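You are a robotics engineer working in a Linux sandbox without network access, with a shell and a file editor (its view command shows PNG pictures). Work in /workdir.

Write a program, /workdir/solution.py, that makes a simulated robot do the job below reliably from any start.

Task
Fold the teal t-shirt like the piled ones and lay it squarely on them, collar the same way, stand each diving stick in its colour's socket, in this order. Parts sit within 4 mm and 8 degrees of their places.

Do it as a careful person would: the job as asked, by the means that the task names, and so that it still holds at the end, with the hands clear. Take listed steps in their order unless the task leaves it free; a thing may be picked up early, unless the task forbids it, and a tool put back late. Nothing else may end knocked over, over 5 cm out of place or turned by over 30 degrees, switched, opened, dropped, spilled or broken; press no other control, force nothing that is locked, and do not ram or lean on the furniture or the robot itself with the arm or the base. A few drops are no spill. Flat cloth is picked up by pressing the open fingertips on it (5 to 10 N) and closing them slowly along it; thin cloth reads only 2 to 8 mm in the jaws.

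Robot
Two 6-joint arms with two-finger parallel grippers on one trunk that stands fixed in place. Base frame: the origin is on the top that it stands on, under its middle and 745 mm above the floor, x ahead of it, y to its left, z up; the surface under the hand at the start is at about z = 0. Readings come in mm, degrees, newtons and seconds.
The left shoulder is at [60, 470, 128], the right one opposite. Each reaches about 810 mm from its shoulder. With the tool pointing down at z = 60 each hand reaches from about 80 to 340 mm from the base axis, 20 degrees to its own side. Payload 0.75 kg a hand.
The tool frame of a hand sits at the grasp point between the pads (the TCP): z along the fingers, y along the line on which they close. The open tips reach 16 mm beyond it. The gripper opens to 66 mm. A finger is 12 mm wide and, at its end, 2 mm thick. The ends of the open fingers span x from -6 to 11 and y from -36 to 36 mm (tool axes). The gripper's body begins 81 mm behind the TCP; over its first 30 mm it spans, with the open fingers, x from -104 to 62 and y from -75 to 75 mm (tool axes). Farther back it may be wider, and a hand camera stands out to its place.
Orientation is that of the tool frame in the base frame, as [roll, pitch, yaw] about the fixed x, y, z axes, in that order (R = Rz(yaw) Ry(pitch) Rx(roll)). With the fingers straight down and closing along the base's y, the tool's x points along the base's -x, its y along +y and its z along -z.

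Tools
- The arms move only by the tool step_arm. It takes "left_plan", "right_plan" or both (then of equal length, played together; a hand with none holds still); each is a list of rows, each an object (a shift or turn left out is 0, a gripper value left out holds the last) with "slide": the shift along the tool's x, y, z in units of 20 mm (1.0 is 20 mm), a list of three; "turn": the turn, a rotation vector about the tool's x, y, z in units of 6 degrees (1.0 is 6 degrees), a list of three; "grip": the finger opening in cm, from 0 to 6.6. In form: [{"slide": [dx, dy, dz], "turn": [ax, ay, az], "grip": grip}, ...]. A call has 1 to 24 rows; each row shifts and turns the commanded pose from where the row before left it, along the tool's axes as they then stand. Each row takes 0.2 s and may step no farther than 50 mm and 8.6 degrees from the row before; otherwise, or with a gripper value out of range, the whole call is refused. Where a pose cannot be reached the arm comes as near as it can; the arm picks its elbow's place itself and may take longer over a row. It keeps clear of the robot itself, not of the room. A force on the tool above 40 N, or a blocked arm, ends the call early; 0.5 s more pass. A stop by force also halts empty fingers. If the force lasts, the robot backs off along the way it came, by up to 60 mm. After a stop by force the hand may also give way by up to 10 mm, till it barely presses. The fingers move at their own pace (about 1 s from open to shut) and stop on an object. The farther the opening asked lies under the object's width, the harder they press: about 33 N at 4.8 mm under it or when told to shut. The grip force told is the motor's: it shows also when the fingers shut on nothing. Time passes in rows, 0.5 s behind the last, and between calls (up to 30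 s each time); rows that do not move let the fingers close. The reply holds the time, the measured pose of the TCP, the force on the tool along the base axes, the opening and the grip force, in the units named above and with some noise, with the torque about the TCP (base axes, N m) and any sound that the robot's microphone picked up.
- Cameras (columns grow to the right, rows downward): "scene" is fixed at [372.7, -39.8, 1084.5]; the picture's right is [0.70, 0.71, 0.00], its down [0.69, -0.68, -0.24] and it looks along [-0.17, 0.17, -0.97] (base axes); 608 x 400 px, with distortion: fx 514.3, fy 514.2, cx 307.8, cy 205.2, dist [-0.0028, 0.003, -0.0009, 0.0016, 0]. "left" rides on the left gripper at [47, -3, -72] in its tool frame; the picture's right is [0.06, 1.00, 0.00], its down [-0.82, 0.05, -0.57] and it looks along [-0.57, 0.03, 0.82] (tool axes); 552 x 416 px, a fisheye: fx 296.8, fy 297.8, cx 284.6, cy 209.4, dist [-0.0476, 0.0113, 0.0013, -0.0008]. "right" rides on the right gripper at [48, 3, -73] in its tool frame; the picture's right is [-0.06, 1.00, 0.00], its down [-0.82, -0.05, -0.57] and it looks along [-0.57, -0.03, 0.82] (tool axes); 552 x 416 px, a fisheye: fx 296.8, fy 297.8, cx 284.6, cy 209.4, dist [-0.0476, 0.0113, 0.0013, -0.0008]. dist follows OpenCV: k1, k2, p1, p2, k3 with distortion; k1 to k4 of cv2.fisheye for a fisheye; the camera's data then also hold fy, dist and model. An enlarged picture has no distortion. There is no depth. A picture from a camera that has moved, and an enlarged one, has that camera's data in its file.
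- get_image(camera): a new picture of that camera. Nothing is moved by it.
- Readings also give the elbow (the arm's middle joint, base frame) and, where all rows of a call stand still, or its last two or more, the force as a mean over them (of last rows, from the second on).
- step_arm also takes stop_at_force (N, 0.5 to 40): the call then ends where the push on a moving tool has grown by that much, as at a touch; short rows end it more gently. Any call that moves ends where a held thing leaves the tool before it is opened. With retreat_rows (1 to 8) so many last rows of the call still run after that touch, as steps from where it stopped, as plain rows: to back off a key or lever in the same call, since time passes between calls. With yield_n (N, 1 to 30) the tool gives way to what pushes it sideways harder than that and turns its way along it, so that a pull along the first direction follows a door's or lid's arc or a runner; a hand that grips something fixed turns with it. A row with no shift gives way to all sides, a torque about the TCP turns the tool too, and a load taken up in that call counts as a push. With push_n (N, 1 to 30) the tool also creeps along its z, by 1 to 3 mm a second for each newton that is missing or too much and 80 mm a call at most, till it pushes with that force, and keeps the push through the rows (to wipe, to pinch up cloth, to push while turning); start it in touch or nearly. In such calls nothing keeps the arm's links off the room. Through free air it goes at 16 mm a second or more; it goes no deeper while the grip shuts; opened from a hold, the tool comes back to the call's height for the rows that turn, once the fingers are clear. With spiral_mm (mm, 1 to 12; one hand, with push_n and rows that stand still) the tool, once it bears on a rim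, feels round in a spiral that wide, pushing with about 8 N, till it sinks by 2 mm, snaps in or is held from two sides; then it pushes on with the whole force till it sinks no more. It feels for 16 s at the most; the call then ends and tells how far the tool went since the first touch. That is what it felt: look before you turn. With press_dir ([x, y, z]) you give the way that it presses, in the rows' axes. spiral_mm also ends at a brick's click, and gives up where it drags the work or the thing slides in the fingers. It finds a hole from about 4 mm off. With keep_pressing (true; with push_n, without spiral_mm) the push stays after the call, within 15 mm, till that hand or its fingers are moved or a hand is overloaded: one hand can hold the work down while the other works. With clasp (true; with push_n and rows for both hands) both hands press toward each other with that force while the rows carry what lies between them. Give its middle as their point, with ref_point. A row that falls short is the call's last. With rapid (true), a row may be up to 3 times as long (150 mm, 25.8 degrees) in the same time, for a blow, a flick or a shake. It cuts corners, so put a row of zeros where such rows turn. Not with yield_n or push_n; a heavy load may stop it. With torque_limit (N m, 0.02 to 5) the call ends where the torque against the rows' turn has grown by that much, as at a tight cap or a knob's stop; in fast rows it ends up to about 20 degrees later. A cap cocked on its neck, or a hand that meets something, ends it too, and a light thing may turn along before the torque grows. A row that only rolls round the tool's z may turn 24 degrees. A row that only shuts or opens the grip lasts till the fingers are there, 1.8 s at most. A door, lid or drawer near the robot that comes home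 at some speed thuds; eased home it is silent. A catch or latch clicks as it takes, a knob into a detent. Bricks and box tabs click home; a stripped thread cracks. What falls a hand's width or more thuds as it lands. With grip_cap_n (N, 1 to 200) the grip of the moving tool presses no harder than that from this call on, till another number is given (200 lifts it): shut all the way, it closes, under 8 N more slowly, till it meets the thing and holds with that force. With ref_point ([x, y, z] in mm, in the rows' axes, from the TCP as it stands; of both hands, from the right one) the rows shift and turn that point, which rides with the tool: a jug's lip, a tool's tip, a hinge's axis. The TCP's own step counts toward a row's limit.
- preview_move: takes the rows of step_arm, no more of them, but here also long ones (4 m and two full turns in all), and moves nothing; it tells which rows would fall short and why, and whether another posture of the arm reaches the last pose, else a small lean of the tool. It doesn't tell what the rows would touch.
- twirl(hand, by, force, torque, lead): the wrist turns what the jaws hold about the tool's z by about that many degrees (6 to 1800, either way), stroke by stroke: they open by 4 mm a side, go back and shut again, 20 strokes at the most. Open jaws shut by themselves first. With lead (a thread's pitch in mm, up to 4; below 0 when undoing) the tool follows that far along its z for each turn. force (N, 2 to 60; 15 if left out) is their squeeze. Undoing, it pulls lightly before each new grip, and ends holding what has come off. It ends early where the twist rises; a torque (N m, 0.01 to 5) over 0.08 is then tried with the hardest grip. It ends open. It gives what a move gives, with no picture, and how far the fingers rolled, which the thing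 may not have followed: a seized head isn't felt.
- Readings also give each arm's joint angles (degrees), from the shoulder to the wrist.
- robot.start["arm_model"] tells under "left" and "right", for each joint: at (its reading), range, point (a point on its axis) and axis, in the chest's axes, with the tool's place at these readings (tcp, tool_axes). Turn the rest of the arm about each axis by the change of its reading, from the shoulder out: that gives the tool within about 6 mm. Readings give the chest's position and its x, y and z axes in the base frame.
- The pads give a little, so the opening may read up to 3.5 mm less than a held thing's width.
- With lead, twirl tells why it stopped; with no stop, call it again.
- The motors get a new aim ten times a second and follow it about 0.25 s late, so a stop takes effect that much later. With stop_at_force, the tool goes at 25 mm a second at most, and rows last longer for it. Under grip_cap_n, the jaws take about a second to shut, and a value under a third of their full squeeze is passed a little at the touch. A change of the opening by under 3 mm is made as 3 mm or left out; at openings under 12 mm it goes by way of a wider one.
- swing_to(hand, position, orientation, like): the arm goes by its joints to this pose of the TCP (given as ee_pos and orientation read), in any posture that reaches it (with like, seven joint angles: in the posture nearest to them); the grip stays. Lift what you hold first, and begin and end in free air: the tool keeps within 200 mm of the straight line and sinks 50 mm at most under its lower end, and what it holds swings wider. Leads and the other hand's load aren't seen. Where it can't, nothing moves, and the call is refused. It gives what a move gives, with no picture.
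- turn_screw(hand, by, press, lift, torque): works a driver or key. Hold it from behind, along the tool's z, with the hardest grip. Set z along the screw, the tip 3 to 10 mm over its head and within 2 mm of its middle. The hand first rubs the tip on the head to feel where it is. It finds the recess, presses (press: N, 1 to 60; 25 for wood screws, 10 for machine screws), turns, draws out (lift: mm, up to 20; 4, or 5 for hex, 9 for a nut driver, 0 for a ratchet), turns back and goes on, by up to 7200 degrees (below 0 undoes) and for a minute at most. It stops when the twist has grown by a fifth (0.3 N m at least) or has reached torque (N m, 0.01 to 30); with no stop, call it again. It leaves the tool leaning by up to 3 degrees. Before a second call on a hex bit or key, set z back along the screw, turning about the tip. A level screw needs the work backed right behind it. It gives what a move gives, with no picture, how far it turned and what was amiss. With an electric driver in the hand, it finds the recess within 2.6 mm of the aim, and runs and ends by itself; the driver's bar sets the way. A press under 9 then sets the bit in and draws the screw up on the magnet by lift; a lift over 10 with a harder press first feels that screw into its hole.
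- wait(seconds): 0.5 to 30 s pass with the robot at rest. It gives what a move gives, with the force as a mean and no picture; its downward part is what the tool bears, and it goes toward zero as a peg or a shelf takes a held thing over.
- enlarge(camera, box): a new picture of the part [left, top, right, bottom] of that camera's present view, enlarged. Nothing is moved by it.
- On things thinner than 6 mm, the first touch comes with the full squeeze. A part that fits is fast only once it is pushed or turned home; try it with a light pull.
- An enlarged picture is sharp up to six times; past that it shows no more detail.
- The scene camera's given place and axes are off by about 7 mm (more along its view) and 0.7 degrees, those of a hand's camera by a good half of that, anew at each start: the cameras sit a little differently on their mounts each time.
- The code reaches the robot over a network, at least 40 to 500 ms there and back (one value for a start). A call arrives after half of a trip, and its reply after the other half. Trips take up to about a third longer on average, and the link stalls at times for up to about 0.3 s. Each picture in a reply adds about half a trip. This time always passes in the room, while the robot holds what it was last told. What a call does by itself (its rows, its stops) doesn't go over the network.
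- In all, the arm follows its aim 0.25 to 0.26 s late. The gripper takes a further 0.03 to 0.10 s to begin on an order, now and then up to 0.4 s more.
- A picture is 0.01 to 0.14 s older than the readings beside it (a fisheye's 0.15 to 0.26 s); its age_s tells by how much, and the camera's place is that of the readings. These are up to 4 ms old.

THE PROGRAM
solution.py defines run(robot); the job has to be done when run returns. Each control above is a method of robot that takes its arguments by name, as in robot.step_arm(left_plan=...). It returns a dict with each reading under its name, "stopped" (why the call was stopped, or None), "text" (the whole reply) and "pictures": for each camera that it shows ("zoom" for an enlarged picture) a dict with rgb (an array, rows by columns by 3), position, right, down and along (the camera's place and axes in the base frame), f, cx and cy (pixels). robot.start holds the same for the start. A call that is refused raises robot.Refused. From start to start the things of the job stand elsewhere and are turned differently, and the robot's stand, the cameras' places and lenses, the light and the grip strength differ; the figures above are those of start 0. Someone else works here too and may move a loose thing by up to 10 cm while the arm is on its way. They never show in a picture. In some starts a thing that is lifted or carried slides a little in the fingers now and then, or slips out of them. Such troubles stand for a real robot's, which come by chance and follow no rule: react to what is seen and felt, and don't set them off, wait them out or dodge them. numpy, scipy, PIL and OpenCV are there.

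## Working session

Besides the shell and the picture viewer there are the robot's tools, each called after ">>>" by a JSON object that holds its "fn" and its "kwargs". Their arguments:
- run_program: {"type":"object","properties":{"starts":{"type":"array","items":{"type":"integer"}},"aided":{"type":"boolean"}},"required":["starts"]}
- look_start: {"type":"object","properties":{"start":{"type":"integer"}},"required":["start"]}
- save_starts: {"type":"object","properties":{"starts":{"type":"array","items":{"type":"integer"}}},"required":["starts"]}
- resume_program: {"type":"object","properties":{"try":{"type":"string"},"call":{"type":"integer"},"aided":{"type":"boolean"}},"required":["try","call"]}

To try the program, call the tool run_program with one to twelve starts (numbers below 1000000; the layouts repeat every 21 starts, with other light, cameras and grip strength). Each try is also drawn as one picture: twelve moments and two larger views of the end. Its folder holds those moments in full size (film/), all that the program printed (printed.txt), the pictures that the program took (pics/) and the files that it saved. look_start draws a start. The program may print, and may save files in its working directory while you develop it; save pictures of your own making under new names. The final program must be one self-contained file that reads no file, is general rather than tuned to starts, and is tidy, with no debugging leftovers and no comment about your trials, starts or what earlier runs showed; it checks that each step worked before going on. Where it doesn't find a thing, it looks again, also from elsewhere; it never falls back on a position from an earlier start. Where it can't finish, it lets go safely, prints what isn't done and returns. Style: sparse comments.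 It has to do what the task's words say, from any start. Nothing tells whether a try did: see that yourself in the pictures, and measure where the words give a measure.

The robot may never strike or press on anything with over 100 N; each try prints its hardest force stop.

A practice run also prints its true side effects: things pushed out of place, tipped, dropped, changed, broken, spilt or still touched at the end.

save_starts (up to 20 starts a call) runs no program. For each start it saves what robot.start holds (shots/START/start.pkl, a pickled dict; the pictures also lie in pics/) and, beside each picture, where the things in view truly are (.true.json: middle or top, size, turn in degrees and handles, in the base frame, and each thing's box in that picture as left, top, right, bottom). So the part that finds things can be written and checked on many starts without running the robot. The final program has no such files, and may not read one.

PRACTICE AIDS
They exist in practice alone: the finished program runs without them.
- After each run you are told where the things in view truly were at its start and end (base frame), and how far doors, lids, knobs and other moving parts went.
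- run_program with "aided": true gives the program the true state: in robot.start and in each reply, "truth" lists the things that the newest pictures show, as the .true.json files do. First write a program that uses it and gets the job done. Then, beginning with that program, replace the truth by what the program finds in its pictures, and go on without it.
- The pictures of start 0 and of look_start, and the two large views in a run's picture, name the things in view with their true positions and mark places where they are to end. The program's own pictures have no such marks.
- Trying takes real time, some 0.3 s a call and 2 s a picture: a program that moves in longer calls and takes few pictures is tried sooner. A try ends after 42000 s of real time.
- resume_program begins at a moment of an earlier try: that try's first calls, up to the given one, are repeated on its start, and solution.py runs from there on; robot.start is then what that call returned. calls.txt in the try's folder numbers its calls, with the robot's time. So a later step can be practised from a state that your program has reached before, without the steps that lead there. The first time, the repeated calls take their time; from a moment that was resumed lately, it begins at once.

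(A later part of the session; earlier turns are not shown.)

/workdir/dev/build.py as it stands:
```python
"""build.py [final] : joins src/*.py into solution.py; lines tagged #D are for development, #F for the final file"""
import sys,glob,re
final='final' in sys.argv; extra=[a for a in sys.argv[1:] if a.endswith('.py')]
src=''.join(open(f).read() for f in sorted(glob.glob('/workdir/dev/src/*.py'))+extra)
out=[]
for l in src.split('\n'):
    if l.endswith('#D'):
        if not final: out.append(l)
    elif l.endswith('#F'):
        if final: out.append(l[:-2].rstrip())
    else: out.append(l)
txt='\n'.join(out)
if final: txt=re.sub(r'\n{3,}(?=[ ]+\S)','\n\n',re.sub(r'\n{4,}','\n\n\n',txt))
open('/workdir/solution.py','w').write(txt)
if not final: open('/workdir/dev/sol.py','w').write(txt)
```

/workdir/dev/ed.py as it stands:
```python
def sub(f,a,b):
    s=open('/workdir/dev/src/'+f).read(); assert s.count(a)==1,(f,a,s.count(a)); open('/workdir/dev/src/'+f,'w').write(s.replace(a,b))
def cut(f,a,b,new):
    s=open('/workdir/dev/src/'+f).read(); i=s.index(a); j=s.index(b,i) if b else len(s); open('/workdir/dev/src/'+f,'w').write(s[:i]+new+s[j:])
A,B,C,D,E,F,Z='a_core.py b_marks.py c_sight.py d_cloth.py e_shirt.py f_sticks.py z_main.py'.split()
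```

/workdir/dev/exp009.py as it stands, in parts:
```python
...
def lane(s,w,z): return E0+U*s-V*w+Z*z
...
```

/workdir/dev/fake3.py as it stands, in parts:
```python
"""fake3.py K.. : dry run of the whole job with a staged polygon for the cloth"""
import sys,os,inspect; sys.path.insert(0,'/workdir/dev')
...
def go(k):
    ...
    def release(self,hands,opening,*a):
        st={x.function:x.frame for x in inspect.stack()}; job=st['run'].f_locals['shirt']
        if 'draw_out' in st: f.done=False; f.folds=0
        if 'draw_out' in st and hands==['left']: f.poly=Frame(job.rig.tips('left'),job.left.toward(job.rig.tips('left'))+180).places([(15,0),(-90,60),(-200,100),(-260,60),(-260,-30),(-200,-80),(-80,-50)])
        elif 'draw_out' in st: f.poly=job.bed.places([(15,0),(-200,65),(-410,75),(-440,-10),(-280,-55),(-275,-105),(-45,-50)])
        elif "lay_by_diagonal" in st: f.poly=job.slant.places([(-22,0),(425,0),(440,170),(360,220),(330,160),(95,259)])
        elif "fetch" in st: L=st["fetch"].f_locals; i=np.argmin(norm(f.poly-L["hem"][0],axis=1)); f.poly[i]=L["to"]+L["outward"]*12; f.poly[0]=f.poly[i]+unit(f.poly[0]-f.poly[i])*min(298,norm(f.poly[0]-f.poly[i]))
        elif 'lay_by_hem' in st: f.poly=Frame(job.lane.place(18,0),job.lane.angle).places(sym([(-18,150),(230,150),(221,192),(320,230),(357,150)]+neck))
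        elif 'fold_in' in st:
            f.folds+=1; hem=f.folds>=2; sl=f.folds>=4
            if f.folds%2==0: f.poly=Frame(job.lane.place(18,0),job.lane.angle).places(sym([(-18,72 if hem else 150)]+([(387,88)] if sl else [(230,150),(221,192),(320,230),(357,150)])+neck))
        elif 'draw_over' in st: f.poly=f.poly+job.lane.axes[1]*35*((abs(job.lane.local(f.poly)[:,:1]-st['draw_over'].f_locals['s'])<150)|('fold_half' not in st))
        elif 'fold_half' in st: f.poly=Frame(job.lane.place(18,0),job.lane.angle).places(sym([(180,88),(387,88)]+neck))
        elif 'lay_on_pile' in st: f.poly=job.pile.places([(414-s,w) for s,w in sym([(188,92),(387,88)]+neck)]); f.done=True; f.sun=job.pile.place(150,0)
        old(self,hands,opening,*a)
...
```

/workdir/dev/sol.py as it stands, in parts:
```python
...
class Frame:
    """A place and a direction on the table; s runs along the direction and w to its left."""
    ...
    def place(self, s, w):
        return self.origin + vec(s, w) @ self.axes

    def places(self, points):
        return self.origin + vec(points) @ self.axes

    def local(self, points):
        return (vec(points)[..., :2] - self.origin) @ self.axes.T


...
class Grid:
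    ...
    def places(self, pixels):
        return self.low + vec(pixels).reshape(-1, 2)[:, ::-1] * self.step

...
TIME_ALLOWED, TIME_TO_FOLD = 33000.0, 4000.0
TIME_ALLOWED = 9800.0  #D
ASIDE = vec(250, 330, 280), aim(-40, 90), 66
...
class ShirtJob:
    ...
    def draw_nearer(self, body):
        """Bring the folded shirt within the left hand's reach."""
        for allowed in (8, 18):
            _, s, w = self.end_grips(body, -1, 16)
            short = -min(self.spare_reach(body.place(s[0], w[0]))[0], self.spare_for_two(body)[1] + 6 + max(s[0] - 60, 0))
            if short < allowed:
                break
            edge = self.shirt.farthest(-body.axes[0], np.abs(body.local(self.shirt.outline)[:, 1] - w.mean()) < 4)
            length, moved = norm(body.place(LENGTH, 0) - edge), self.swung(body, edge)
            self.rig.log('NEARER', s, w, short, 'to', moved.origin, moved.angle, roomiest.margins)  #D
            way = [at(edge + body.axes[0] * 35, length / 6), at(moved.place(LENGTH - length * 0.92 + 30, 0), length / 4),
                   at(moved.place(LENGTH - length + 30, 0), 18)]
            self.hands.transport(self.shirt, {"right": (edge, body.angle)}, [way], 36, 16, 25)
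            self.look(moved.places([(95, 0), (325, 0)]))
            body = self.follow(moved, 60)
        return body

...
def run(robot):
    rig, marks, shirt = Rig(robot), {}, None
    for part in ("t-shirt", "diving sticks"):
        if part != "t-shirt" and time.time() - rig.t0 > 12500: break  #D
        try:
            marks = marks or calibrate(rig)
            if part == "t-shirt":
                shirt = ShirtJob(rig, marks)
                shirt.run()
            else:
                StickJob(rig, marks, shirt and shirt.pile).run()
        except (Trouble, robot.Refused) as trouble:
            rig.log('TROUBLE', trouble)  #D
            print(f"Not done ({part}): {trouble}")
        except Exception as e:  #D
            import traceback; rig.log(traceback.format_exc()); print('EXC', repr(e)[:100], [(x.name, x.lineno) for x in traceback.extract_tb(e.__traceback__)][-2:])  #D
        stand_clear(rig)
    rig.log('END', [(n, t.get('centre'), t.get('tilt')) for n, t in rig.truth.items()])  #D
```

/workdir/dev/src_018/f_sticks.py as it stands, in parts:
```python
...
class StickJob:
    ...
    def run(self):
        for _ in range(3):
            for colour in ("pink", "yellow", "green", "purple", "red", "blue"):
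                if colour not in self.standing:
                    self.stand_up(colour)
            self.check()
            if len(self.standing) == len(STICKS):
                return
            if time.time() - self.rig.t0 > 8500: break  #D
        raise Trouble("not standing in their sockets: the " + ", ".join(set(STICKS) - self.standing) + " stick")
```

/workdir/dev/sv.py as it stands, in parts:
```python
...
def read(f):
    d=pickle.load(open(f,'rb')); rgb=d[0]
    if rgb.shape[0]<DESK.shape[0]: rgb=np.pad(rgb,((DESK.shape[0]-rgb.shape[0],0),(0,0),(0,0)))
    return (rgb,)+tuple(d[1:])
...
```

View /tmp/a.png

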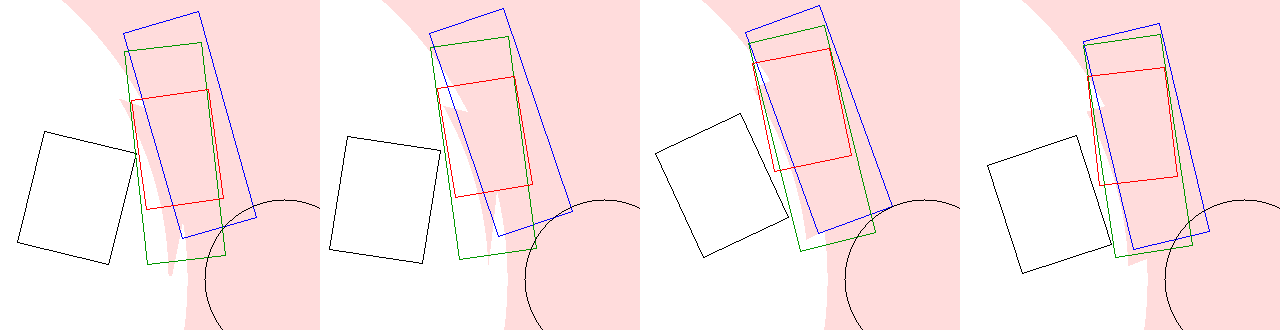

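```bash
cd /workdir/dev; python - <<'EOF'
s=open('fake3.py').read()
i=s.index("        elif 'draw_over' in st"); j=s.index("\n",i)
s=s[:i]+"        elif 'draw_nearer' in st: L=st['draw_nearer'].f_locals; f.poly=L['moved'].places(L['body'].local(f.poly))"+s[j:]
s=s.replace("elif 'fold_half' in st: f.poly=Frame(job.lane.place(18,0),job.lane.angle).places(sym([(180,88),(387,88)]+neck))","elif 'fold_half' in st: b=st['fold_half'].f_locals['body']; f.poly=Frame(b.place(18,0),b.angle).places(sym([(190,88),(387,88)]+neck))")
open('fake3.py','w').write(s)
EOF
(timeout 280 python fake3.py 2 17 > /tmp/f1.txt 2>&1 &) ; timeout 280 python fake3.py 12 20 > /tmp/f2.txt 2>&1; sleep 5; cat /tmp/f1.txt /tmp/f2.txt; for k in 2 12 17 20; do echo == $k; grep -E "NEARER|DRAW OUT|UPSET|TROUBLE|Trace|nudged|RESULT|SHORT|ATTEMPT|STOP" /tmp/fake_start$k/log.txt | cut -c1-190 | head -16; done
```

```text
  hands near -4 [ 119. -208.   24.] [ 143. -324.   20.]
  hands near 0 [ 119. -208.   17.] [ 143. -324.   20.]
  hands near 0 [ 119. -208.   17.] [ 143. -324.   20.]
  hands near 0 [ 119. -208.   17.] [ 143. -324.   20.]
  hands near 0 [ 119. -208.   17.] [ 143. -324.   20.]
  hands near -3 [ 119. -208.   17.] [ 143. -324.   14.]
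  hands near -3 [ 119. -208.   17.] [ 143. -324.   14.]
  hands near -3 [ 119. -208.   17.] [ 143. -324.   14.]
  hands near -3 [ 119. -208.   17.] [ 143. -324.   14.]
  hands near 8 [ 123. -211.   24.] [ 150. -330.   20.]
  hands near 12 [ 123. -211.   16.] [ 150. -330.   20.]
  hands near 12 [ 123. -211.   16.] [ 150. -330.   20.]
  hands near 12 [ 123. -211.   16.] [ 150. -330.   20.]
  hands near 12 [ 123. -211.   16.] [ 150. -330.   20.]
  hands near 9 [ 123. -211.   16.] [ 150. -330.   14.]
  hands near 9 [ 123. -211.   16.] [ 150. -330.   14.]
  hands near 9 [ 123. -211.   16.] [ 150. -330.   14.]
  hands near 9 [ 123. -211.   16.] [ 150. -330.   14.]
2 end 799.1 True
17 end 675.3 True
  hands near 2 [ 135. -231.   25.] [ 169. -343.   20.]
  hands near 3 [ 135. -231.   16.] [ 169. -343.   20.]
  hands near 3 [ 135. -231.   16.] [ 169. -343.   20.]
  hands near 3 [ 135. -231.   16.] [ 169. -343.   20.]
  hands near 3 [ 135. -231.   16.] [ 169. -343.   20.]
  hands near 0 [ 135. -231.   16.] [ 169. -343.   15.]
  hands near 0 [ 135. -231.   16.] [ 169. -343.   15.]
  hands near 0 [ 135. -231.   16.] [ 169. -343.   15.]
  hands near 0 [ 135. -231.   16.] [ 169. -343.   15.]
  jump right [ 29.  -6. 147.  25.   1.  92.] [ 32. -11. 150. -30.   3. 150.]
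  jump right [ 29.  -6. 147.  25.   1.  92.] [ 33. -11. 148. -32.   4. 152.]
  hands near 2 [ 135. -231.   25.] [ 169. -343.   20.]
  hands near 3 [ 135. -231.   16.] [ 169. -343.   20.]
  hands near 3 [ 135. -231.   16.] [ 169. -343.   20.]
  hands near 3 [ 135. -231.   16.] [ 169. -343.   20.]
  hands near 3 [ 135. -231.   16.] [ 169. -343.   20.]
  hands near 0 [ 135. -231.   16.] [ 169. -343.   15.]
  hands near 0 [ 135. -231.   16.] [ 169. -343.   15.]
  hands near 0 [ 135. -231.   16.] [ 169. -343.   15.]
  hands near 0 [ 135. -231.   16.] [ 169. -343.   15.]
  jump right [ 29.  -6. 147.  25.   1.  92.] [ 32. -11. 150. -30.   3. 150.]
  jump right [ 29.  -6. 147.  25.   1.  92.] [ 33. -11. 148. -32.   4. 152.]
12 end 758.3 True
  jump right [ 43. -21. 147.   1.  10. -58.] [  46.  -11.  150.   53.   -3. -106.]
  jump right [  46.  -11.  150.   53.   -3. -106.] [ 43.  -1. 148.  -0. -11. -56.]
  jump right [ 43.   4. 148.  -1. -15. -56.] [ 38.   0. 142. -90.  -7.  33.]
  jump right [ 38.   0. 142. -90.  -7.  33.] [  34.   -1.  135. -136.  -19.   80.]
  jump right [ 43. -21. 147.   1.  10. -58.] [  46.  -11.  150.   53.   -3. -106.]
  jump right [  46.  -11.  150.   53.   -3. -106.] [ 43.  -1. 148.  -0. -11. -56.]
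  jump right [ 43.   4. 148.  -1. -15. -56.] [ 38.   0. 142. -90.  -7.  33.]
  jump right [ 38.   0. 142. -90.  -7.  33.] [  34.   -1.  135. -136.  -19.   80.]
20 end 712.0 True
== 2
[43 t=59.2 r=21] ATTEMPT 0
[43 t=59.2 r=21] DRAW OUT right [360.2, -527.3] -84.1 lead None collar 4.3111296 [0, 0] over False flipped False
[173 t=257.4 r=28] NEARER [17.2, 16.0] [51.1, -52.2] 26.7 to [108.9, -268.3] 6.3 [29, 7, 12, 39, 5, -9, 9, 18]
[202 t=302.6 r=29]    nudged left [513.0, -157.9, 37.0] [507.1, -149.8, 37.0] 8.0
[202 t=302.6 r=29]    nudged right [552.0, -292.4, 81.7] [552.0, -292.4, 81.7] 12.0
[202 t=302.6 r=29]    nudged right [569.2, -306.2, 160.0] [569.2, -306.2, 160.0] 28.0
[206 t=310.5 r=29] NEARER [222.7, 223.8] [51.6, -63.7] 8.2 to [4.8, -298.5] 7.9 [12, 17, 256, 141, 69, -1, 106, 24]
[263 t=392.8 r=33]    nudged left [409.4, 6.8, 162.9] [409.4, 6.8, 162.9] 12.0
[280 t=417.1 r=34] RESULT size [221.1, 189.0] overhang far,left,near,right [-4.2, 0.8, -4.7, -0.8] angle 1.0 shape l,w,fill,collar,turn,sun,crease [36.1, 0.1, 49.4, 5.3, 17.9, 1.7, 0.0] plac
[285 t=424.8 r=34] ATTEMPT 1
[285 t=424.8 r=34] DRAW OUT right [158.1, 31.2] 134.8 lead [141.6, 23.1] collar 2.6084862 [0, 0] over True flipped True
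[415 t=622.4 r=39] NEARER [17.7, 17.1] [53.0, -52.5] 25.7 to [114.4, -275.9] 7.2 [21, 2, 8, 45, 2, 0, 6, 20]
[444 t=667.2 r=41]    nudged left [513.4, -157.2, 38.2] [507.5, -149.1, 38.2] 4.0
[444 t=667.2 r=41]    nudged right [563.3, -307.7, 160.0] [563.3, -307.7, 160.0] 12.0
[448 t=675.3 r=41] NEARER [224.0, 223.7] [51.6, -63.3] 12.3 to [-4.7, -300.3] 8.0 [12, 18, 259, 132, 61, 1, 120, 20]
[505 t=762.6 r=46]    nudged left [406.3, 0.1, 162.9] [406.3, 0.1, 162.9] 12.0
== 12
[45 t=60.9 r=25] ATTEMPT 0
[45 t=60.9 r=25] DRAW OUT right [302.9, -474.4] -87.9 lead None collar 4.3995867 [0, 0] over False flipped False
[175 t=256.9 r=32] NEARER [17.0, 17.5] [48.7, -57.6] 34.0 to [129.1, -289.1] 12.9 [8, 7, 26, 60, 4, 3, 16, 31]
[204 t=301.7 r=33]    nudged left [523.4, -131.9, 38.8] [523.4, -131.9, 38.8] 8.0
[204 t=301.7 r=33]    nudged right [570.9, -266.6, 83.5] [570.9, -266.6, 83.5] 12.0
[204 t=301.7 r=33]    nudged right [584.8, -282.1, 160.0] [584.8, -282.1, 160.0] 24.0
[267 t=399.4 r=39] RESULT size [223.9, 188.6] overhang far,left,near,right [-3.2, 1.1, -2.4, -1.6] angle -1.0 shape l,w,fill,collar,turn,sun,crease [23.3, 1.7, 51.6, 6.6, 0.2, 1.4, 0.0] plac
[272 t=407.3 r=39] ATTEMPT 1
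[272 t=407.3 r=39] DRAW OUT right [91.9, -54.4] 172.3 lead [94.7, -62.7] collar 2.4554167 [0, 0] over True flipped True
[402 t=602.5 r=45] NEARER [17.0, 17.5] [48.7, -57.6] 34.0 to [129.1, -289.1] 12.9 [8, 7, 26, 60, 4, 3, 16, 31]
[431 t=647.3 r=47]    nudged left [523.4, -131.9, 38.8] [523.4, -131.9, 38.8] 8.0
[431 t=647.3 r=47]    nudged right [570.9, -266.6, 83.5] [570.9, -266.6, 83.5] 12.0
[431 t=647.3 r=47]    nudged right [584.8, -282.1, 160.0] [584.8, -282.1, 160.0] 24.0
[494 t=745.0 r=52] RESULT size [222.9, 188.7] overhang far,left,near,right [-3.4, 1.2, -3.4, -1.7] angle -1.0 shape l,w,fill,collar,turn,sun,crease [27.6, 1.3, 49.4, 3.1, 4.7, 0.3, 0.0] plac
== 17
[44 t=59.2 r=19] ATTEMPT 0
[44 t=59.2 r=20] DRAW OUT right [368.2, -175.2] -61.0 lead None collar 4.4369106 [0, 0] over False flipped False
[153 t=226.1 r=27]    nudged right [395.6, -51.9, 160.0] [395.6, -51.9, 160.0] 12.0
[173 t=259.1 r=28]    nudged left [520.7, -97.5, 41.3] [520.7, -97.5, 41.3] 8.0
[173 t=259.1 r=28]    nudged left [516.0, -82.3, 85.5] [516.0, -82.3, 85.5] 8.0
[173 t=259.1 r=28]    nudged left [510.3, -64.0, 160.0] [510.3, -64.0, 160.0] 8.0
[173 t=259.1 r=28]    nudged right [548.0, -235.6, 160.0] [548.0, -235.6, 160.0] 8.0
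[222 t=337.3 r=35]    nudged right [261.0, 114.0, 162.5] [261.0, 114.0, 162.5] 8.0
[232 t=354.2 r=36] RESULT size [226.6, 181.3] overhang far,left,near,right [-2.4, -3.4, -0.3, -3.5] angle 0.5 shape l,w,fill,collar,turn,sun,crease [11.1, 35.1, 32.3, 11.6, 15.1, 1.7, 0.0] p
[235 t=361.0 r=36] ATTEMPT 1
[235 t=361.0 r=36] DRAW OUT right [-16.9, 228.6] 163.2 lead [-20.2, 220.4] collar 2.300345 [5, 140] over True flipped False
[242 t=373.0 r=36]    nudged right [-16.9, 228.6, 200.0] [-16.9, 228.6, 200.0] 16.0
[345 t=535.0 r=44]    nudged right [395.6, -51.9, 160.0] [395.6, -51.9, 160.0] 12.0
[365 t=568.0 r=45]    nudged left [520.7, -97.5, 41.3] [520.7, -97.5, 41.3] 8.0
[365 t=568.0 r=45]    nudged left [516.0, -82.3, 85.5] [516.0, -82.3, 85.5] 8.0
[365 t=568.0 r=45]    nudged left [510.3, -64.0, 160.0] [510.3, -64.0, 160.0] 8.0
== 20
[46 t=60.5 r=21] ATTEMPT 0
[46 t=60.5 r=21] DRAW OUT right [289.6, -266.7] -85.4 lead None collar 4.379229 [0, 0] over False flipped False
[131 t=191.2 r=26]    nudged right [139.5, -74.3, 160.0] [139.5, -74.3, 160.0] 8.0
[155 t=228.8 r=27]    nudged right [392.3, -49.5, 160.0] [392.3, -49.5, 160.0] 12.0
[175 t=261.6 r=28]    nudged left [514.2, -93.7, 41.3] [514.2, -93.7, 41.3] 8.0
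[175 t=261.6 r=28]    nudged right [544.8, -235.0, 160.0] [544.8, -235.0, 160.0] 8.0
[240 t=365.4 r=34] RESULT size [219.6, 183.5] overhang far,left,near,right [-3.4, -0.6, -6.2, -4.1] angle 0.5 shape l,w,fill,collar,turn,sun,crease [42.7, 25.1, 34.1, 2.8, 0.6, 1.9, 0.0] pla
[243 t=371.0 r=34] ATTEMPT 1
[243 t=371.0 r=34] DRAW OUT left [88.4, 275.6] 160.0 lead [82.4, 268.9] collar 2.268069 [0, 0] over True flipped True
[251 t=381.3 r=34]    nudged left [366.8, -113.8, 496.8] [366.8, -113.8, 496.8] 24.0
[259 t=396.5 r=34] DRAW OUT right [312.6, -10.2] 115.4 lead [318.8, -22.6] collar 4.645112 [0, 0] over False flipped False
[344 t=526.8 r=39]    nudged right [139.5, -74.3, 160.0] [139.5, -74.3, 160.0] 8.0
[368 t=564.4 r=41]    nudged right [392.3, -49.5, 160.0] [392.3, -49.5, 160.0] 12.0
[388 t=597.2 r=42]    nudged left [514.2, -93.7, 41.3] [514.2, -93.7, 41.3] 8.0
[388 t=597.2 r=42]    nudged right [544.8, -235.0, 160.0] [544.8, -235.0, 160.0] 8.0
[453 t=701.0 r=47] RESULT size [219.6, 183.5] overhang far,left,near,right [-3.2, -0.6, -6.6, -4.1] angle 0.5 shape l,w,fill,collar,turn,sun,crease [42.7, 24.9, 34.0, 5.3, 0.7, 1.6, 0.0] pla
```

```bash
cd /workdir/dev; python - <<'EOF'
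from ed import *
sub(E,"for allowed in (8, 18):","for allowed in (12, 20):")
sub(E,"TIME_ALLOWED = 9800.0  #D","TIME_ALLOWED = 10200.0  #D")
sub(Z,"rig.t0 > 12500: break","rig.t0 > 8500: break")
EOF
python build.py; (timeout 200 python fake3.py 3 sticks > /tmp/f1.txt 2>&1 &) ; timeout 200 python fake3.py 8 sticks > /tmp/f2.txt 2>&1; sleep 3; tail -n 3 /tmp/f1.txt /tmp/f2.txt; for k in 3 8; do grep -E "order|plan" /tmp/fake_start$k/log.txt | cut -c1-170 | head -12; done; grep -n "jump" fake2.py | cut -c1-220
```

```text
==> /tmp/f1.txt <==
EXC AttributeError("'ShirtJob' object has no attribute 'shirt'") [('run', 1888), ('__init__', 1095)]
Not done (diving sticks): not standing in their sockets: the purple, blue, red, pink, green, yellow stick
3 end 572.0 0

==> /tmp/f2.txt <==
EXC AttributeError("'ShirtJob' object has no attribute 'shirt'") [('run', 1888), ('__init__', 1095)]
Not done (diving sticks): not standing in their sockets: the yellow, purple, pink, green, red, blue stick
8 end 821.6 0
[40 t=58.5 r=20] order ['purple', 'green', 'pink', 'yellow', 'blue', 'red'] [19.0, 10.5, 9.6, 18.0, 11.2, 18.9]
[40 t=58.5 r=20] order ['green', 'pink', 'yellow', 'blue', 'red'] [19.0, 18.8, 18.0, 11.2, 18.9]
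[40 t=58.5 r=20] order ['pink', 'yellow', 'blue', 'red'] [18.8, 18.0, 11.2, 18.9]
[40 t=58.5 r=20] order ['pink', 'yellow', 'blue'] [18.8, 18.9, 18.8]
[40 t=58.5 r=20] order ['pink', 'blue'] [18.8, 18.8]
[40 t=58.5 r=20] order ['blue'] [18.8]
[42 t=61.4 r=21] plan blue [2, 13, 15, 13, 19, 17, 15, 13]
[63 t=86.5 r=21] plan pink [-1, 10, -4, -16, 13, 12, -4, -16]
[84 t=111.8 r=22] plan yellow [14, 17, 15, 13]
[105 t=137.5 r=23] plan red [6, 12, 15, 13, 19, 17, 15, 13]
[126 t=163.6 r=23] plan green [7, -1, -3, -5, -7, -5]
[147 t=191.1 r=24] plan purple [15, 12, -13, -16]
[40 t=57.5 r=19] order ['purple', 'green', 'pink', 'yellow', 'blue', 'red'] [19.0, 18.4, 18.9, 18.3, 18.8, 18.8]
[40 t=57.5 r=19] order ['green', 'pink', 'yellow', 'blue', 'red'] [18.7, 19.0, 18.3, 18.8, 18.8]
[40 t=57.5 r=20] order ['green', 'yellow', 'blue', 'red'] [18.9, 18.3, 18.8, 18.8]
[40 t=57.5 r=20] order ['yellow', 'blue', 'red'] [18.6, 18.8, 18.8]
[40 t=57.5 r=20] order ['yellow', 'red'] [18.8, 18.8]
[40 t=57.5 r=20] order ['yellow'] [19.0]
[42 t=60.6 r=20] plan yellow [-1, 10, 15, 13]
[63 t=87.1 r=21] plan red [0, 11, 12, 11, 13, 12, 11, 10]
[84 t=112.4 r=21] plan blue [10, 15, 15, 13, 19, 17, 15, 13]
[105 t=136.9 r=22] plan green [15, 12, -11, -4, 15, 12]
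[127 t=167.5 r=22] plan pink [12, 17, -1, -16, -8, -20, -28, -31]
[142 t=186.7 r=23] plan pink [12, 17, -1, -16, -8, -20, -28, -31]
29:                    if np.abs(e-q).max()>45: print('  jump',h,q.round(),e.round())
```

```bash
cd /workdir/dev; python build.py; cp -r src src_025
```

```text
(no output)
```

>>> {"fn": "run_program", "kwargs": {"starts": [231,233,236,237,239,241,243,244,246,248,250,251], "aided": true}}

```text
start 231: the program ran to its end; ended at 584 s after 315 calls; force stops 0; side effects: none; picture: runs/025_start231/film.png
truly, at the start (base frame, mm): teal t-shirt middle [369.0, -128.0, 26.0], its own corners (two of the hem, then the upper outer ends) [[351.0, -121.0, 1.0], [385.0, -179.0, 1.0], [407.0, -215.0, 5.0], [302.0, -55.0, 1.0]], the middle of its top edge [370.0, -243.0, 1.0], 24% lying open; red diving stick middle [469.0, 410.0, 8.0], turned -30.0 degrees; yellow diving stick middle [521.0, 219.0, 8.0], turned 127.0 degrees; green diving stick middle [369.0, 235.0, 8.0], turned -38.0 degrees; blue diving stick middle [520.0, 443.0, 8.0], turned 0.0 degrees; pink diving stick middle [411.0, 403.0, 8.0], turned 88.0 degrees; purple diving stick middle [445.0, 158.0, 8.0], turned 153.0 degrees; diving stick stand middle [295.0, 435.0, 18.0], turned -180.0 degrees; folded white t-shirt middle [172.0, 189.0, 31.0], turned 79.0 degrees; folded orange t-shirt middle [175.0, 201.0, 10.0], turned 76.0 degrees
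truly, at the end (base frame, mm): teal t-shirt middle [338.0, -134.0, 13.0], its own corners (two of the hem, then the upper outer ends) [[308.0, -373.0, 4.0], [150.0, -164.0, 3.0], [413.0, -110.0, 1.0], [262.0, -147.0, 1.0]], the middle of its top edge [473.0, -39.0, 3.0], 46% lying open; red diving stick middle [469.0, 410.0, 8.0], turned -30.0 degrees; yellow diving stick middle [521.0, 219.0, 8.0], turned 127.0 degrees; green diving stick middle [369.0, 235.0, 8.0], turned -38.0 degrees; blue diving stick middle [520.0, 443.0, 8.0], turned 0.0 degrees; pink diving stick middle [411.0, 403.0, 8.0], turned 88.0 degrees; purple diving stick middle [445.0, 158.0, 8.0], turned 153.0 degrees; diving stick stand middle [295.0, 435.0, 18.0], turned -180.0 degrees
Not done (t-shirt): the t-shirt could not be spread out

start 233: the program ran to its end; ended at 585 s after 330 calls; force stops 0; side effects: none; picture: runs/025_start233/film.png
truly, at the start (base frame, mm): teal t-shirt middle [340.0, -396.0, 26.0], its own corners (two of the hem, then the upper outer ends) [[322.0, -392.0, 1.0], [364.0, -444.0, 1.0], [392.0, -476.0, 5.0], [264.0, -334.0, 1.0]], the middle of its top edge [359.0, -510.0, 1.0], 24% lying open; red diving stick middle [468.0, 210.0, 8.0], turned -30.0 degrees; yellow diving stick middle [519.0, 25.0, 8.0], turned 142.0 degrees; green diving stick middle [407.0, 59.0, 8.0], turned -17.0 degrees; blue diving stick middle [512.0, 196.0, 8.0], turned 12.0 degrees; pink diving stick middle [411.0, 208.0, 8.0], turned 30.0 degrees; purple diving stick middle [469.0, 35.0, 8.0], turned 173.0 degrees; folded white t-shirt middle [228.0, -49.0, 31.0], turned 76.0 degrees; diving stick stand middle [295.0, 235.0, 18.0], turned -180.0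 degrees; folded orange t-shirt middle [232.0, -40.0, 10.0], turned 74.0 degrees
truly, at the end (base frame, mm): teal t-shirt middle [328.0, -229.0, 17.0], its own corners (two of the hem, then the upper outer ends) [[451.0, -117.0, 2.0], [254.0, -145.0, 19.0], [238.0, -460.0, 11.0], [300.0, -102.0, 44.0]], the middle of its top edge [200.0, -240.0, 2.0], 39% lying open; red diving stick middle [468.0, 210.0, 8.0], turned -30.0 degrees; yellow diving stick middle [519.0, 25.0, 8.0], turned 142.0 degrees; green diving stick middle [407.0, 59.0, 8.0], turned -17.0 degrees; blue diving stick middle [512.0, 196.0, 8.0], turned 12.0 degrees; pink diving stick middle [411.0, 208.0, 8.0], turned 30.0 degrees; purple diving stick middle [469.0, 35.0, 8.0], turned 173.0 degrees
Not done (t-shirt): the t-shirt could not be spread out

start 236: the program ran to its end; ended at 569 s after 308 calls; force stops 0; side effects: none; picture: runs/025_start236/film.png
truly, at the start (base frame, mm): teal t-shirt middle [271.0, -158.0, 26.0], its own corners (two of the hem, then the upper outer ends) [[252.0, -157.0, 1.0], [302.0, -201.0, 1.0], [335.0, -229.0, 5.0], [185.0, -109.0, 1.0]], the middle of its top edge [308.0, -267.0, 1.0], 24% lying open; red diving stick middle [460.0, 346.0, 8.0], turned -33.0 degrees; yellow diving stick middle [510.0, 197.0, 8.0], turned 117.0 degrees; green diving stick middle [400.0, 123.0, 8.0], turned 3.0 degrees; blue diving stick middle [518.0, 356.0, 8.0], turned 1.0 degrees; pink diving stick middle [411.0, 352.0, 8.0], turned 26.0 degrees; purple diving stick middle [470.0, 210.0, 8.0], turned 162.0 degrees; diving stick stand middle [295.0, 385.0, 18.0], turned -180.0 degrees; folded white t-shirt middle [214.0, 91.0, 31.0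], turned 113.0 degrees; folded orange t-shirt middle [212.0, 100.0, 10.0], turned 111.0 degrees
truly, at the end (base frame, mm): teal t-shirt middle [320.0, -135.0, 10.0], its own corners (two of the hem, then the upper outer ends) [[95.0, -222.0, 1.0], [259.0, -9.0, 1.0], [509.0, 18.0, 19.0], [354.0, -381.0, 7.0]], the middle of its top edge [375.0, -133.0, 10.0], 67% lying open; red diving stick middle [460.0, 346.0, 8.0], turned -33.0 degrees; yellow diving stick middle [510.0, 197.0, 8.0], turned 117.0 degrees; green diving stick middle [400.0, 123.0, 8.0], turned 24.0 degrees; blue diving stick middle [518.0, 356.0, 8.0], turned 1.0 degrees; pink diving stick middle [411.0, 352.0, 8.0], turned 26.0 degrees; purple diving stick middle [470.0, 210.0, 8.0], turned 162.0 degrees; diving stick stand middle [295.0, 385.0, 18.0], turned -180.0 degrees
Not done (t-shirt): the t-shirt could not be spread out

start 237: the program ran to its end; ended at 739 s after 347 calls; force stops 0; side effects: none; picture: runs/025_start237/film.png
truly, at the start (base frame, mm): teal t-shirt middle [335.0, -319.0, 26.0], its own corners (two of the hem, then the upper outer ends) [[317.0, -326.0, 1.0], [382.0, -344.0, 1.0], [423.0, -354.0, 5.0], [236.0, -312.0, 1.0]], the middle of its top edge [415.0, -401.0, 1.0], 24% lying open; red diving stick middle [471.0, 201.0, 8.0], turned -35.0 degrees; yellow diving stick middle [513.0, 23.0, 8.0], turned 112.0 degrees; green diving stick middle [427.0, 41.0, 8.0], turned -12.0 degrees; blue diving stick middle [520.0, 256.0, 8.0], turned 16.0 degrees; pink diving stick middle [405.0, 262.0, 8.0], turned 26.0 degrees; purple diving stick middle [470.0, 60.0, 8.0], turned 162.0 degrees; folded white t-shirt middle [226.0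, 37.0, 31.0], turned 75.0 degrees; diving stick stand middle [295.0, 235.0, 18.0], turned -180.0 degrees; folded orange t-shirt middle [230.0, 46.0, 10.0], turned 72.0 degrees
truly, at the end (base frame, mm): teal t-shirt middle [244.0, 32.0, 54.0], its own corners (two of the hem, then the upper outer ends) [[163.0, -39.0, 2.0], [200.0, 118.0, 47.0], [191.0, 81.0, 43.0], [245.0, 84.0, 51.0]], the middle of its top edge [131.0, 53.0, 44.0], 32% lying open; red diving stick middle [471.0, 201.0, 8.0], turned -35.0 degrees; yellow diving stick middle [513.0, 23.0, 8.0], turned -1.0 degrees; green diving stick middle [427.0, 41.0, 8.0], turned 3.0 degrees; blue diving stick middle [520.0, 256.0, 8.0], turned 16.0 degrees; pink diving stick middle [405.0, 262.0, 8.0], turned 26.0 degrees; purple diving stick middle [470.0, 60.0, 8.0], turned 162.0 degrees; diving stick stand middle [295.0, 235.0, 18.0], turned -180.0 degrees
Not done (t-shirt): the t-shirt does not lie neatly on the pile

start 239: the program ran to its end; ended at 665 s after 347 calls; force stops 0; side effects: none; picture: runs/025_start239/film.png
truly, at the start (base frame, mm): teal t-shirt middle [312.0, -221.0, 26.0], its own corners (two of the hem, then the upper outer ends) [[293.0, -224.0, 1.0], [351.0, -258.0, 1.0], [387.0, -279.0, 5.0], [219.0, -189.0, 1.0]], the middle of its top edge [367.0, -322.0, 1.0], 24% lying open; red diving stick middle [469.0, 363.0, 8.0], turned -28.0 degrees; yellow diving stick middle [523.0, 161.0, 8.0], turned 132.0 degrees; green diving stick middle [418.0, 158.0, 8.0], turned 1.0 degrees; blue diving stick middle [511.0, 359.0, 8.0], turned 6.0 degrees; pink diving stick middle [400.0, 353.0, 8.0], turned 49.0 degrees; purple diving stick middle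 [472.0, 223.0, 8.0], turned 164.0 degrees; folded white t-shirt middle [237.0, 120.0, 31.0], turned 93.0 degrees; folded orange t-shirt middle [236.0, 127.0, 10.0], turned 91.0 degrees; diving stick stand middle [295.0, 385.0, 18.0], turned -180.0 degrees
truly, at the end (base frame, mm): teal t-shirt middle [232.0, 125.0, 58.0], its own corners (two of the hem, then the upper outer ends) [[207.0, 15.0, 32.0], [191.0, 165.0, 59.0], [236.0, 166.0, 72.0], [144.0, 32.0, 51.0]], the middle of its top edge [101.0, 145.0, 43.0], 31% lying open; red diving stick middle [469.0, 363.0, 8.0], turned -28.0 degrees; yellow diving stick middle [523.0, 161.0, 8.0], turned 132.0 degrees; green diving stick middle [418.0, 158.0, 8.0], turned 1.0 degrees; blue diving stick middle [511.0, 359.0, 8.0], turned 6.0 degrees; pink diving stick middle [400.0, 353.0, 8.0], turned 49.0 degrees; purple diving stick middle [472.0, 223.0, 8.0], turned 164.0 degrees; diving stick stand middle [295.0, 385.0, 18.0], turned -180.0 degrees
Not done (t-shirt): the t-shirt does not lie neatly on the pile

start 241: the program ran to its end; ended at 656 s after 367 calls; force stops 0; side effects: none; picture: runs/025_start241/film.png
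truly, at the start (base frame, mm): teal t-shirt middle [312.0, -397.0, 26.0], its own corners (two of the hem, then the upper outer ends) [[293.0, -394.0, 1.0], [338.0, -443.0, 1.0], [368.0, -473.0, 5.0], [231.0, -339.0, 1.0]], the middle of its top edge [337.0, -509.0, 1.0], 24% lying open; red diving stick middle [468.0, 210.0, 8.0], turned -30.0 degrees; yellow diving stick middle [517.0, 15.0, 8.0], turned 115.0 degrees; green diving stick middle [421.0, 27.0, 8.0], turned -13.0 degrees; blue diving stick middle [516.0, 198.0, 8.0], turned 2.0 degrees; pink diving stick middle [414.0, 202.0, 8.0], turned 52.0 degrees; purple diving stick middle [470.0, 60.0, 8.0], turned 162.0 degrees; folded white t-shirt middle [240.0, -64.0, 31.0], turned 115.0 degrees; folded orange t-shirt middle [237.0, -54.0, 10.0], turned 113.0 degrees; diving stick stand middle [295.0, 235.0, 18.0], turned -180.0 degrees
truly, at the end (base frame, mm): teal t-shirt middle [242.0, -67.0, 58.0], its own corners (two of the hem, then the upper outer ends) [[185.0, -119.0, 46.0], [152.0, -50.0, 46.0], [172.0, -30.0, 57.0], [214.0, -11.0, 59.0]], the middle of its top edge [129.0, -114.0, 38.0], 25% lying open; red diving stick middle [345.0, 259.0, 66.0], turned -150.0 degrees; yellow diving stick middle [295.0, 259.0, 66.0], turned -150.0 degrees; green diving stick middle [245.0, 260.0, 66.0], turned 40.0 degrees; blue diving stick middle [346.0, 210.0, 66.0], turned -151.0 degrees; pink diving stick middle [296.0, 210.0, 66.0], turned -150.0 degrees; purple diving stick middle [244.0, 210.0, 66.0], turned 59.0 degrees
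Not done (t-shirt): the t-shirt does not lie neatly on the pile

start 243: the program ran to its end; ended at 788 s after 462 calls; force stops 0; side effects: none; picture: runs/025_start243/film.png
truly, at the start (base frame, mm): teal t-shirt middle [291.0, -343.0, 26.0], its own corners (two of the hem, then the upper outer ends) [[272.0, -337.0, 1.0], [311.0, -392.0, 1.0], [335.0, -426.0, 5.0], [219.0, -274.0, 1.0]], the middle of its top edge [300.0, -457.0, 1.0], 24% lying open; red diving stick middle [469.0, 210.0, 8.0], turned -30.0 degrees; yellow diving stick middle [526.0, 53.0, 8.0], turned 124.0 degrees; green diving stick middle [397.0, 31.0, 8.0], turned 4.0 degrees; blue diving stick middle [517.0, 226.0, 8.0], turned 7.0 degrees; pink diving stick middle [416.0, 225.0, 8.0], turned 46.0 degrees; purple diving stick middle [468.0, -7.0, 8.0], turned 161.0 degrees; diving stick stand middle [295.0, 235.0, 18.0], turned -180.0 degrees; folded white t-shirt middle [207.0, -74.0, 31.0], turned 109.0 degrees; folded orange t-shirt middle [204.0, -69.0, 10.0], turned 107.0 degrees
truly, at the end (base frame, mm): teal t-shirt middle [215.0, -60.0, 50.0], its own corners (two of the hem, then the upper outer ends) [[153.0, -186.0, 45.0], [148.0, -3.0, 31.0], [140.0, -98.0, 45.0], [170.0, -63.0, 46.0]], the middle of its top edge [113.0, -128.0, 40.0], 32% lying open; red diving stick middle [344.0, 260.0, 66.0], turned -150.0 degrees; yellow diving stick middle [295.0, 259.0, 66.0], turned -150.0 degrees; green diving stick middle [226.0, 231.0, 14.0], turned 101.0 degrees; blue diving stick middle [345.0, 210.0, 66.0], turned -151.0 degrees; pink diving stick middle [294.0, 209.0, 66.0], turned -160.0 degrees; purple diving stick middle [245.0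, 208.0, 66.0], turned 59.0 degrees
Not done (t-shirt): the t-shirt does not lie neatly on the pile
Not done (diving sticks): not standing in their sockets: the green stick

start 244: the program ran to its end; ended at 1415 s after 966 calls; force stops 0; side effects: none; picture: runs/025_start244/film.png
truly, at the start (base frame, mm): teal t-shirt middle [355.0, -227.0, 26.0], its own corners (two of the hem, then the upper outer ends) [[337.0, -235.0, 1.0], [402.0, -253.0, 1.0], [443.0, -263.0, 5.0], [256.0, -220.0, 1.0]], the middle of its top edge [435.0, -310.0, 1.0], 24% lying open; red diving stick middle [374.0, 196.0, 8.0], turned -30.0 degrees; yellow diving stick middle [514.0, 112.0, 8.0], turned 129.0 degrees; green diving stick middle [421.0, 124.0, 8.0], turned -19.0 degrees; blue diving stick middle [510.0, 274.0, 8.0], turned 10.0 degrees; pink diving stick middle [436.0, 312.0, 8.0], turned 35.0 degrees; purple diving stick middle [470.0, 160.0, 8.0], turned 162.0 degrees; folded white t-shirt middle [191.0, 134.0, 31.0], turned 81.0 degrees; diving stick stand middle [295.0, 335.0, 18.0], turned -180.0 degrees; folded orange t-shirt middle [194.0, 148.0, 10.0], turned 79.0 degrees
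truly, at the end (base frame, mm): teal t-shirt middle [199.0, 131.0, 56.0], its own corners (two of the hem, then the upper outer ends) [[100.0, 66.0, 49.0], [134.0, 220.0, 47.0], [170.0, 89.0, 52.0], [171.0, 169.0, 57.0]], the middle of its top edge [79.0, 153.0, 43.0], 28% lying open; red diving stick middle [374.0, 196.0, 8.0], turned -30.0 degrees; yellow diving stick middle [514.0, 112.0, 8.0], turned -172.0 degrees; green diving stick middle [421.0, 124.0, 8.0], turned -19.0 degrees; blue diving stick middle [510.0, 274.0, 8.0], turned 10.0 degrees; pink diving stick middle [436.0, 312.0, 8.0], turned 35.0 degrees; purple diving stick middle [470.0, 160.0, 8.0], turned 162.0 degrees; diving stick stand middle [295.0, 335.0, 18.0], turned -180.0 degrees
Not done (t-shirt): the t-shirt could not be spread out

start 246: the program ran to its end; ended at 579 s after 354 calls; force stops 0; side effects: none; picture: runs/025_start246/film.png
truly, at the start (base frame, mm): teal t-shirt middle [348.0, -292.0, 26.0], its own corners (two of the hem, then the upper outer ends) [[329.0, -293.0, 1.0], [381.0, -334.0, 1.0], [414.0, -360.0, 5.0], [260.0, -248.0, 1.0]], the middle of its top edge [389.0, -400.0, 1.0], 24% lying open; red diving stick middle [457.0, 303.0, 8.0], turned -29.0 degrees; yellow diving stick middle [512.0, 154.0, 8.0], turned 131.0 degrees; green diving stick middle [424.0, 141.0, 8.0], turned -19.0 degrees; blue diving stick middle [514.0, 327.0, 8.0], turned 19.0 degrees; pink diving stick middle [406.0, 320.0, 8.0], turned 33.0 degrees; purple diving stick middle [473.0, 137.0, 8.0], turned 170.0 degrees; folded white t-shirt middle [258.0, 126.0, 31.0], turned 96.0 degrees; folded orange t-shirt middle [256.0, 131.0, 10.0], turned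 94.0 degrees; diving stick stand middle [295.0, 335.0, 18.0], turned -180.0 degrees
truly, at the end (base frame, mm): teal t-shirt middle [291.0, 120.0, 60.0], its own corners (two of the hem, then the upper outer ends) [[264.0, 11.0, 55.0], [227.0, 159.0, 45.0], [282.0, 58.0, 73.0], [260.0, 158.0, 71.0]], the middle of its top edge [171.0, 99.0, 43.0], 26% lying open; red diving stick middle [347.0, 359.0, 66.0], turned -130.0 degrees; yellow diving stick middle [296.0, 360.0, 66.0], turned -130.0 degrees; green diving stick middle [246.0, 362.0, 66.0], turned -131.0 degrees; blue diving stick middle [347.0, 310.0, 66.0], turned -142.0 degrees; pink diving stick middle [297.0, 311.0, 66.0], turned -151.0 degrees; purple diving stick middle [246.0, 311.0, 66.0], turned -142.0 degrees; diving stick stand middle [296.0, 336.0, 18.0], turned 179.0 degrees
Not done (t-shirt): the t-shirt does not lie neatly on the pile

start 248: the program ran to its end; ended at 551 s after 304 calls; force stops 0; side effects: none; picture: runs/025_start248/film.png
truly, at the start (base frame, mm): teal t-shirt middle [298.0, -63.0, 26.0], its own corners (two of the hem, then the upper outer ends) [[280.0, -67.0, 1.0], [339.0, -98.0, 1.0], [377.0, -117.0, 5.0], [203.0, -36.0, 1.0]], the middle of its top edge [360.0, -161.0, 1.0], 24% lying open; red diving stick middle [419.0, 460.0, 8.0], turned -30.0 degrees; yellow diving stick middle [469.0, 306.0, 8.0], turned 138.0 degrees; green diving stick middle [318.0, 198.0, 8.0], turned -23.0 degrees; blue diving stick middle [467.0, 455.0, 8.0], turned 3.0 degrees; pink diving stick middle [377.0, 456.0, 8.0], turned 90.0 degrees; purple diving stick middle [313.0, 336.0, 8.0], turned 144.0 degrees; diving stick stand middle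 [245.0, 485.0, 18.0], turned -180.0 degrees; folded white t-shirt middle [93.0, 193.0, 31.0], turned 97.0 degrees; folded orange t-shirt middle [91.0, 197.0, 10.0], turned 94.0 degrees
truly, at the end (base frame, mm): teal t-shirt middle [342.0, -147.0, 8.0], its own corners (two of the hem, then the upper outer ends) [[525.0, -277.0, -4.0], [269.0, -385.0, 2.0], [119.0, -104.0, 7.0], [527.0, 15.0, -19.0]], the middle of its top edge [350.0, -65.0, 2.0], 74% lying open; red diving stick middle [419.0, 460.0, 8.0], turned -30.0 degrees; yellow diving stick middle [469.0, 306.0, 8.0], turned 138.0 degrees; green diving stick middle [318.0, 198.0, 8.0], turned -23.0 degrees; blue diving stick middle [467.0, 455.0, 8.0], turned 3.0 degrees; pink diving stick middle [377.0, 456.0, 8.0], turned 90.0 degrees; purple diving stick middle [313.0, 336.0, 8.0], turned 144.0 degrees; diving stick stand middle [245.0, 485.0, 18.0], turned -180.0 degrees
Not done (t-shirt): the t-shirt could not be spread out

start 250: the program ran to its end; ended at 689 s after 355 calls; force stops 0; side effects: none; picture: runs/025_start250/film.png
truly, at the start (base frame, mm): teal t-shirt middle [348.0, -272.0, 26.0], its own corners (two of the hem, then the upper outer ends) [[329.0, -269.0, 1.0], [373.0, -320.0, 1.0], [401.0, -351.0, 5.0], [270.0, -212.0, 1.0]], the middle of its top edge [369.0, -386.0, 1.0], 24% lying open; red diving stick middle [463.0, 300.0, 8.0], turned -32.0 degrees; yellow diving stick middle [521.0, 150.0, 8.0], turned 89.0 degrees; green diving stick middle [414.0, 105.0, 8.0], turned -2.0 degrees; blue diving stick middle [510.0, 304.0, 8.0], turned -3.0 degrees; pink diving stick middle [412.0, 299.0, 8.0], turned 107.0 degrees; purple diving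 stick middle [472.0, 90.0, 8.0], turned 169.0 degrees; folded white t-shirt middle [220.0, 27.0, 31.0], turned 109.0 degrees; diving stick stand middle [295.0, 335.0, 18.0], turned -180.0 degrees; folded orange t-shirt middle [218.0, 32.0, 10.0], turned 106.0 degrees
truly, at the end (base frame, mm): teal t-shirt middle [246.0, 35.0, 56.0], its own corners (two of the hem, then the upper outer ends) [[170.0, -62.0, 46.0], [170.0, 2.0, 55.0], [174.0, 133.0, 19.0], [209.0, 105.0, 47.0]], the middle of its top edge [144.0, -29.0, 43.0], 27% lying open; red diving stick middle [463.0, 300.0, 8.0], turned -32.0 degrees; yellow diving stick middle [521.0, 150.0, 8.0], turned 89.0 degrees; green diving stick middle [414.0, 105.0, 8.0], turned -2.0 degrees; blue diving stick middle [510.0, 304.0, 8.0], turned -3.0 degrees; pink diving stick middle [412.0, 299.0, 8.0], turned 107.0 degrees; purple diving stick middle [472.0, 90.0, 8.0], turned -175.0 degrees; diving stick stand middle [295.0, 335.0, 18.0], turned -180.0 degrees
Not done (t-shirt): the t-shirt does not lie neatly on the pile

start 251: the program ran to its end; ended at 604 s after 302 calls; force stops 1, the hardest at 48 N; side effects: none; picture: runs/025_start251/film.png
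truly, at the start (base frame, mm): teal t-shirt middle [271.0, -137.0, 26.0], its own corners (two of the hem, then the upper outer ends) [[252.0, -133.0, 1.0], [294.0, -185.0, 1.0], [320.0, -218.0, 5.0], [195.0, -73.0, 1.0]], the middle of its top edge [287.0, -251.0, 1.0], 24% lying open; red diving stick middle [411.0, 460.0, 8.0], turned -29.0 degrees; yellow diving stick middle [467.0, 304.0, 8.0], turned 138.0 degrees; green diving stick middle [357.0, 251.0, 8.0], turned -5.0 degrees; blue diving stick middle [479.0, 491.0, 8.0], turned 9.0 degrees; pink diving stick middle [365.0, 435.0, 8.0], turned 37.0 degrees; purple diving stick middle [421.0, 290.0, 8.0], turned 169.0 degrees; diving stick stand middle [245.0, 485.0, 18.0], turned -180.0 degrees; folded white t-shirt middle [188.0, 233.0, 31.0], turned 97.0 degrees; folded orange t-shirt middle [186.0, 238.0, 10.0], turned 94.0 degrees
truly, at the end (base frame, mm): teal t-shirt middle [339.0, -195.0, 17.0], its own corners (two of the hem, then the upper outer ends) [[412.0, 8.0, 2.0], [336.0, -46.0, 1.0], [277.0, -358.0, 5.0], [372.0, -342.0, 17.0]], the middle of its top edge [294.0, -328.0, 2.0], 32% lying open; red diving stick middle [411.0, 460.0, 8.0], turned -29.0 degrees; yellow diving stick middle [467.0, 304.0, 8.0], turned 138.0 degrees; green diving stick middle [357.0, 251.0, 8.0], turned -5.0 degrees; blue diving stick middle [479.0, 491.0, 8.0], turned 9.0 degrees; pink diving stick middle [365.0, 435.0, 8.0], turned 37.0 degrees; purple diving stick middle [421.0, 290.0, 8.0], turned 169.0 degrees; diving stick stand middle [245.0, 485.0, 18.0], turned -180.0 degrees; folded white t-shirt middle [188.0, 233.0, 31.0], turned 97.0 degrees; folded orange t-shirt middle [186.0, 238.0,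 10.0], turned 94.0 degrees
Not done (t-shirt): the t-shirt could not be spread out
```

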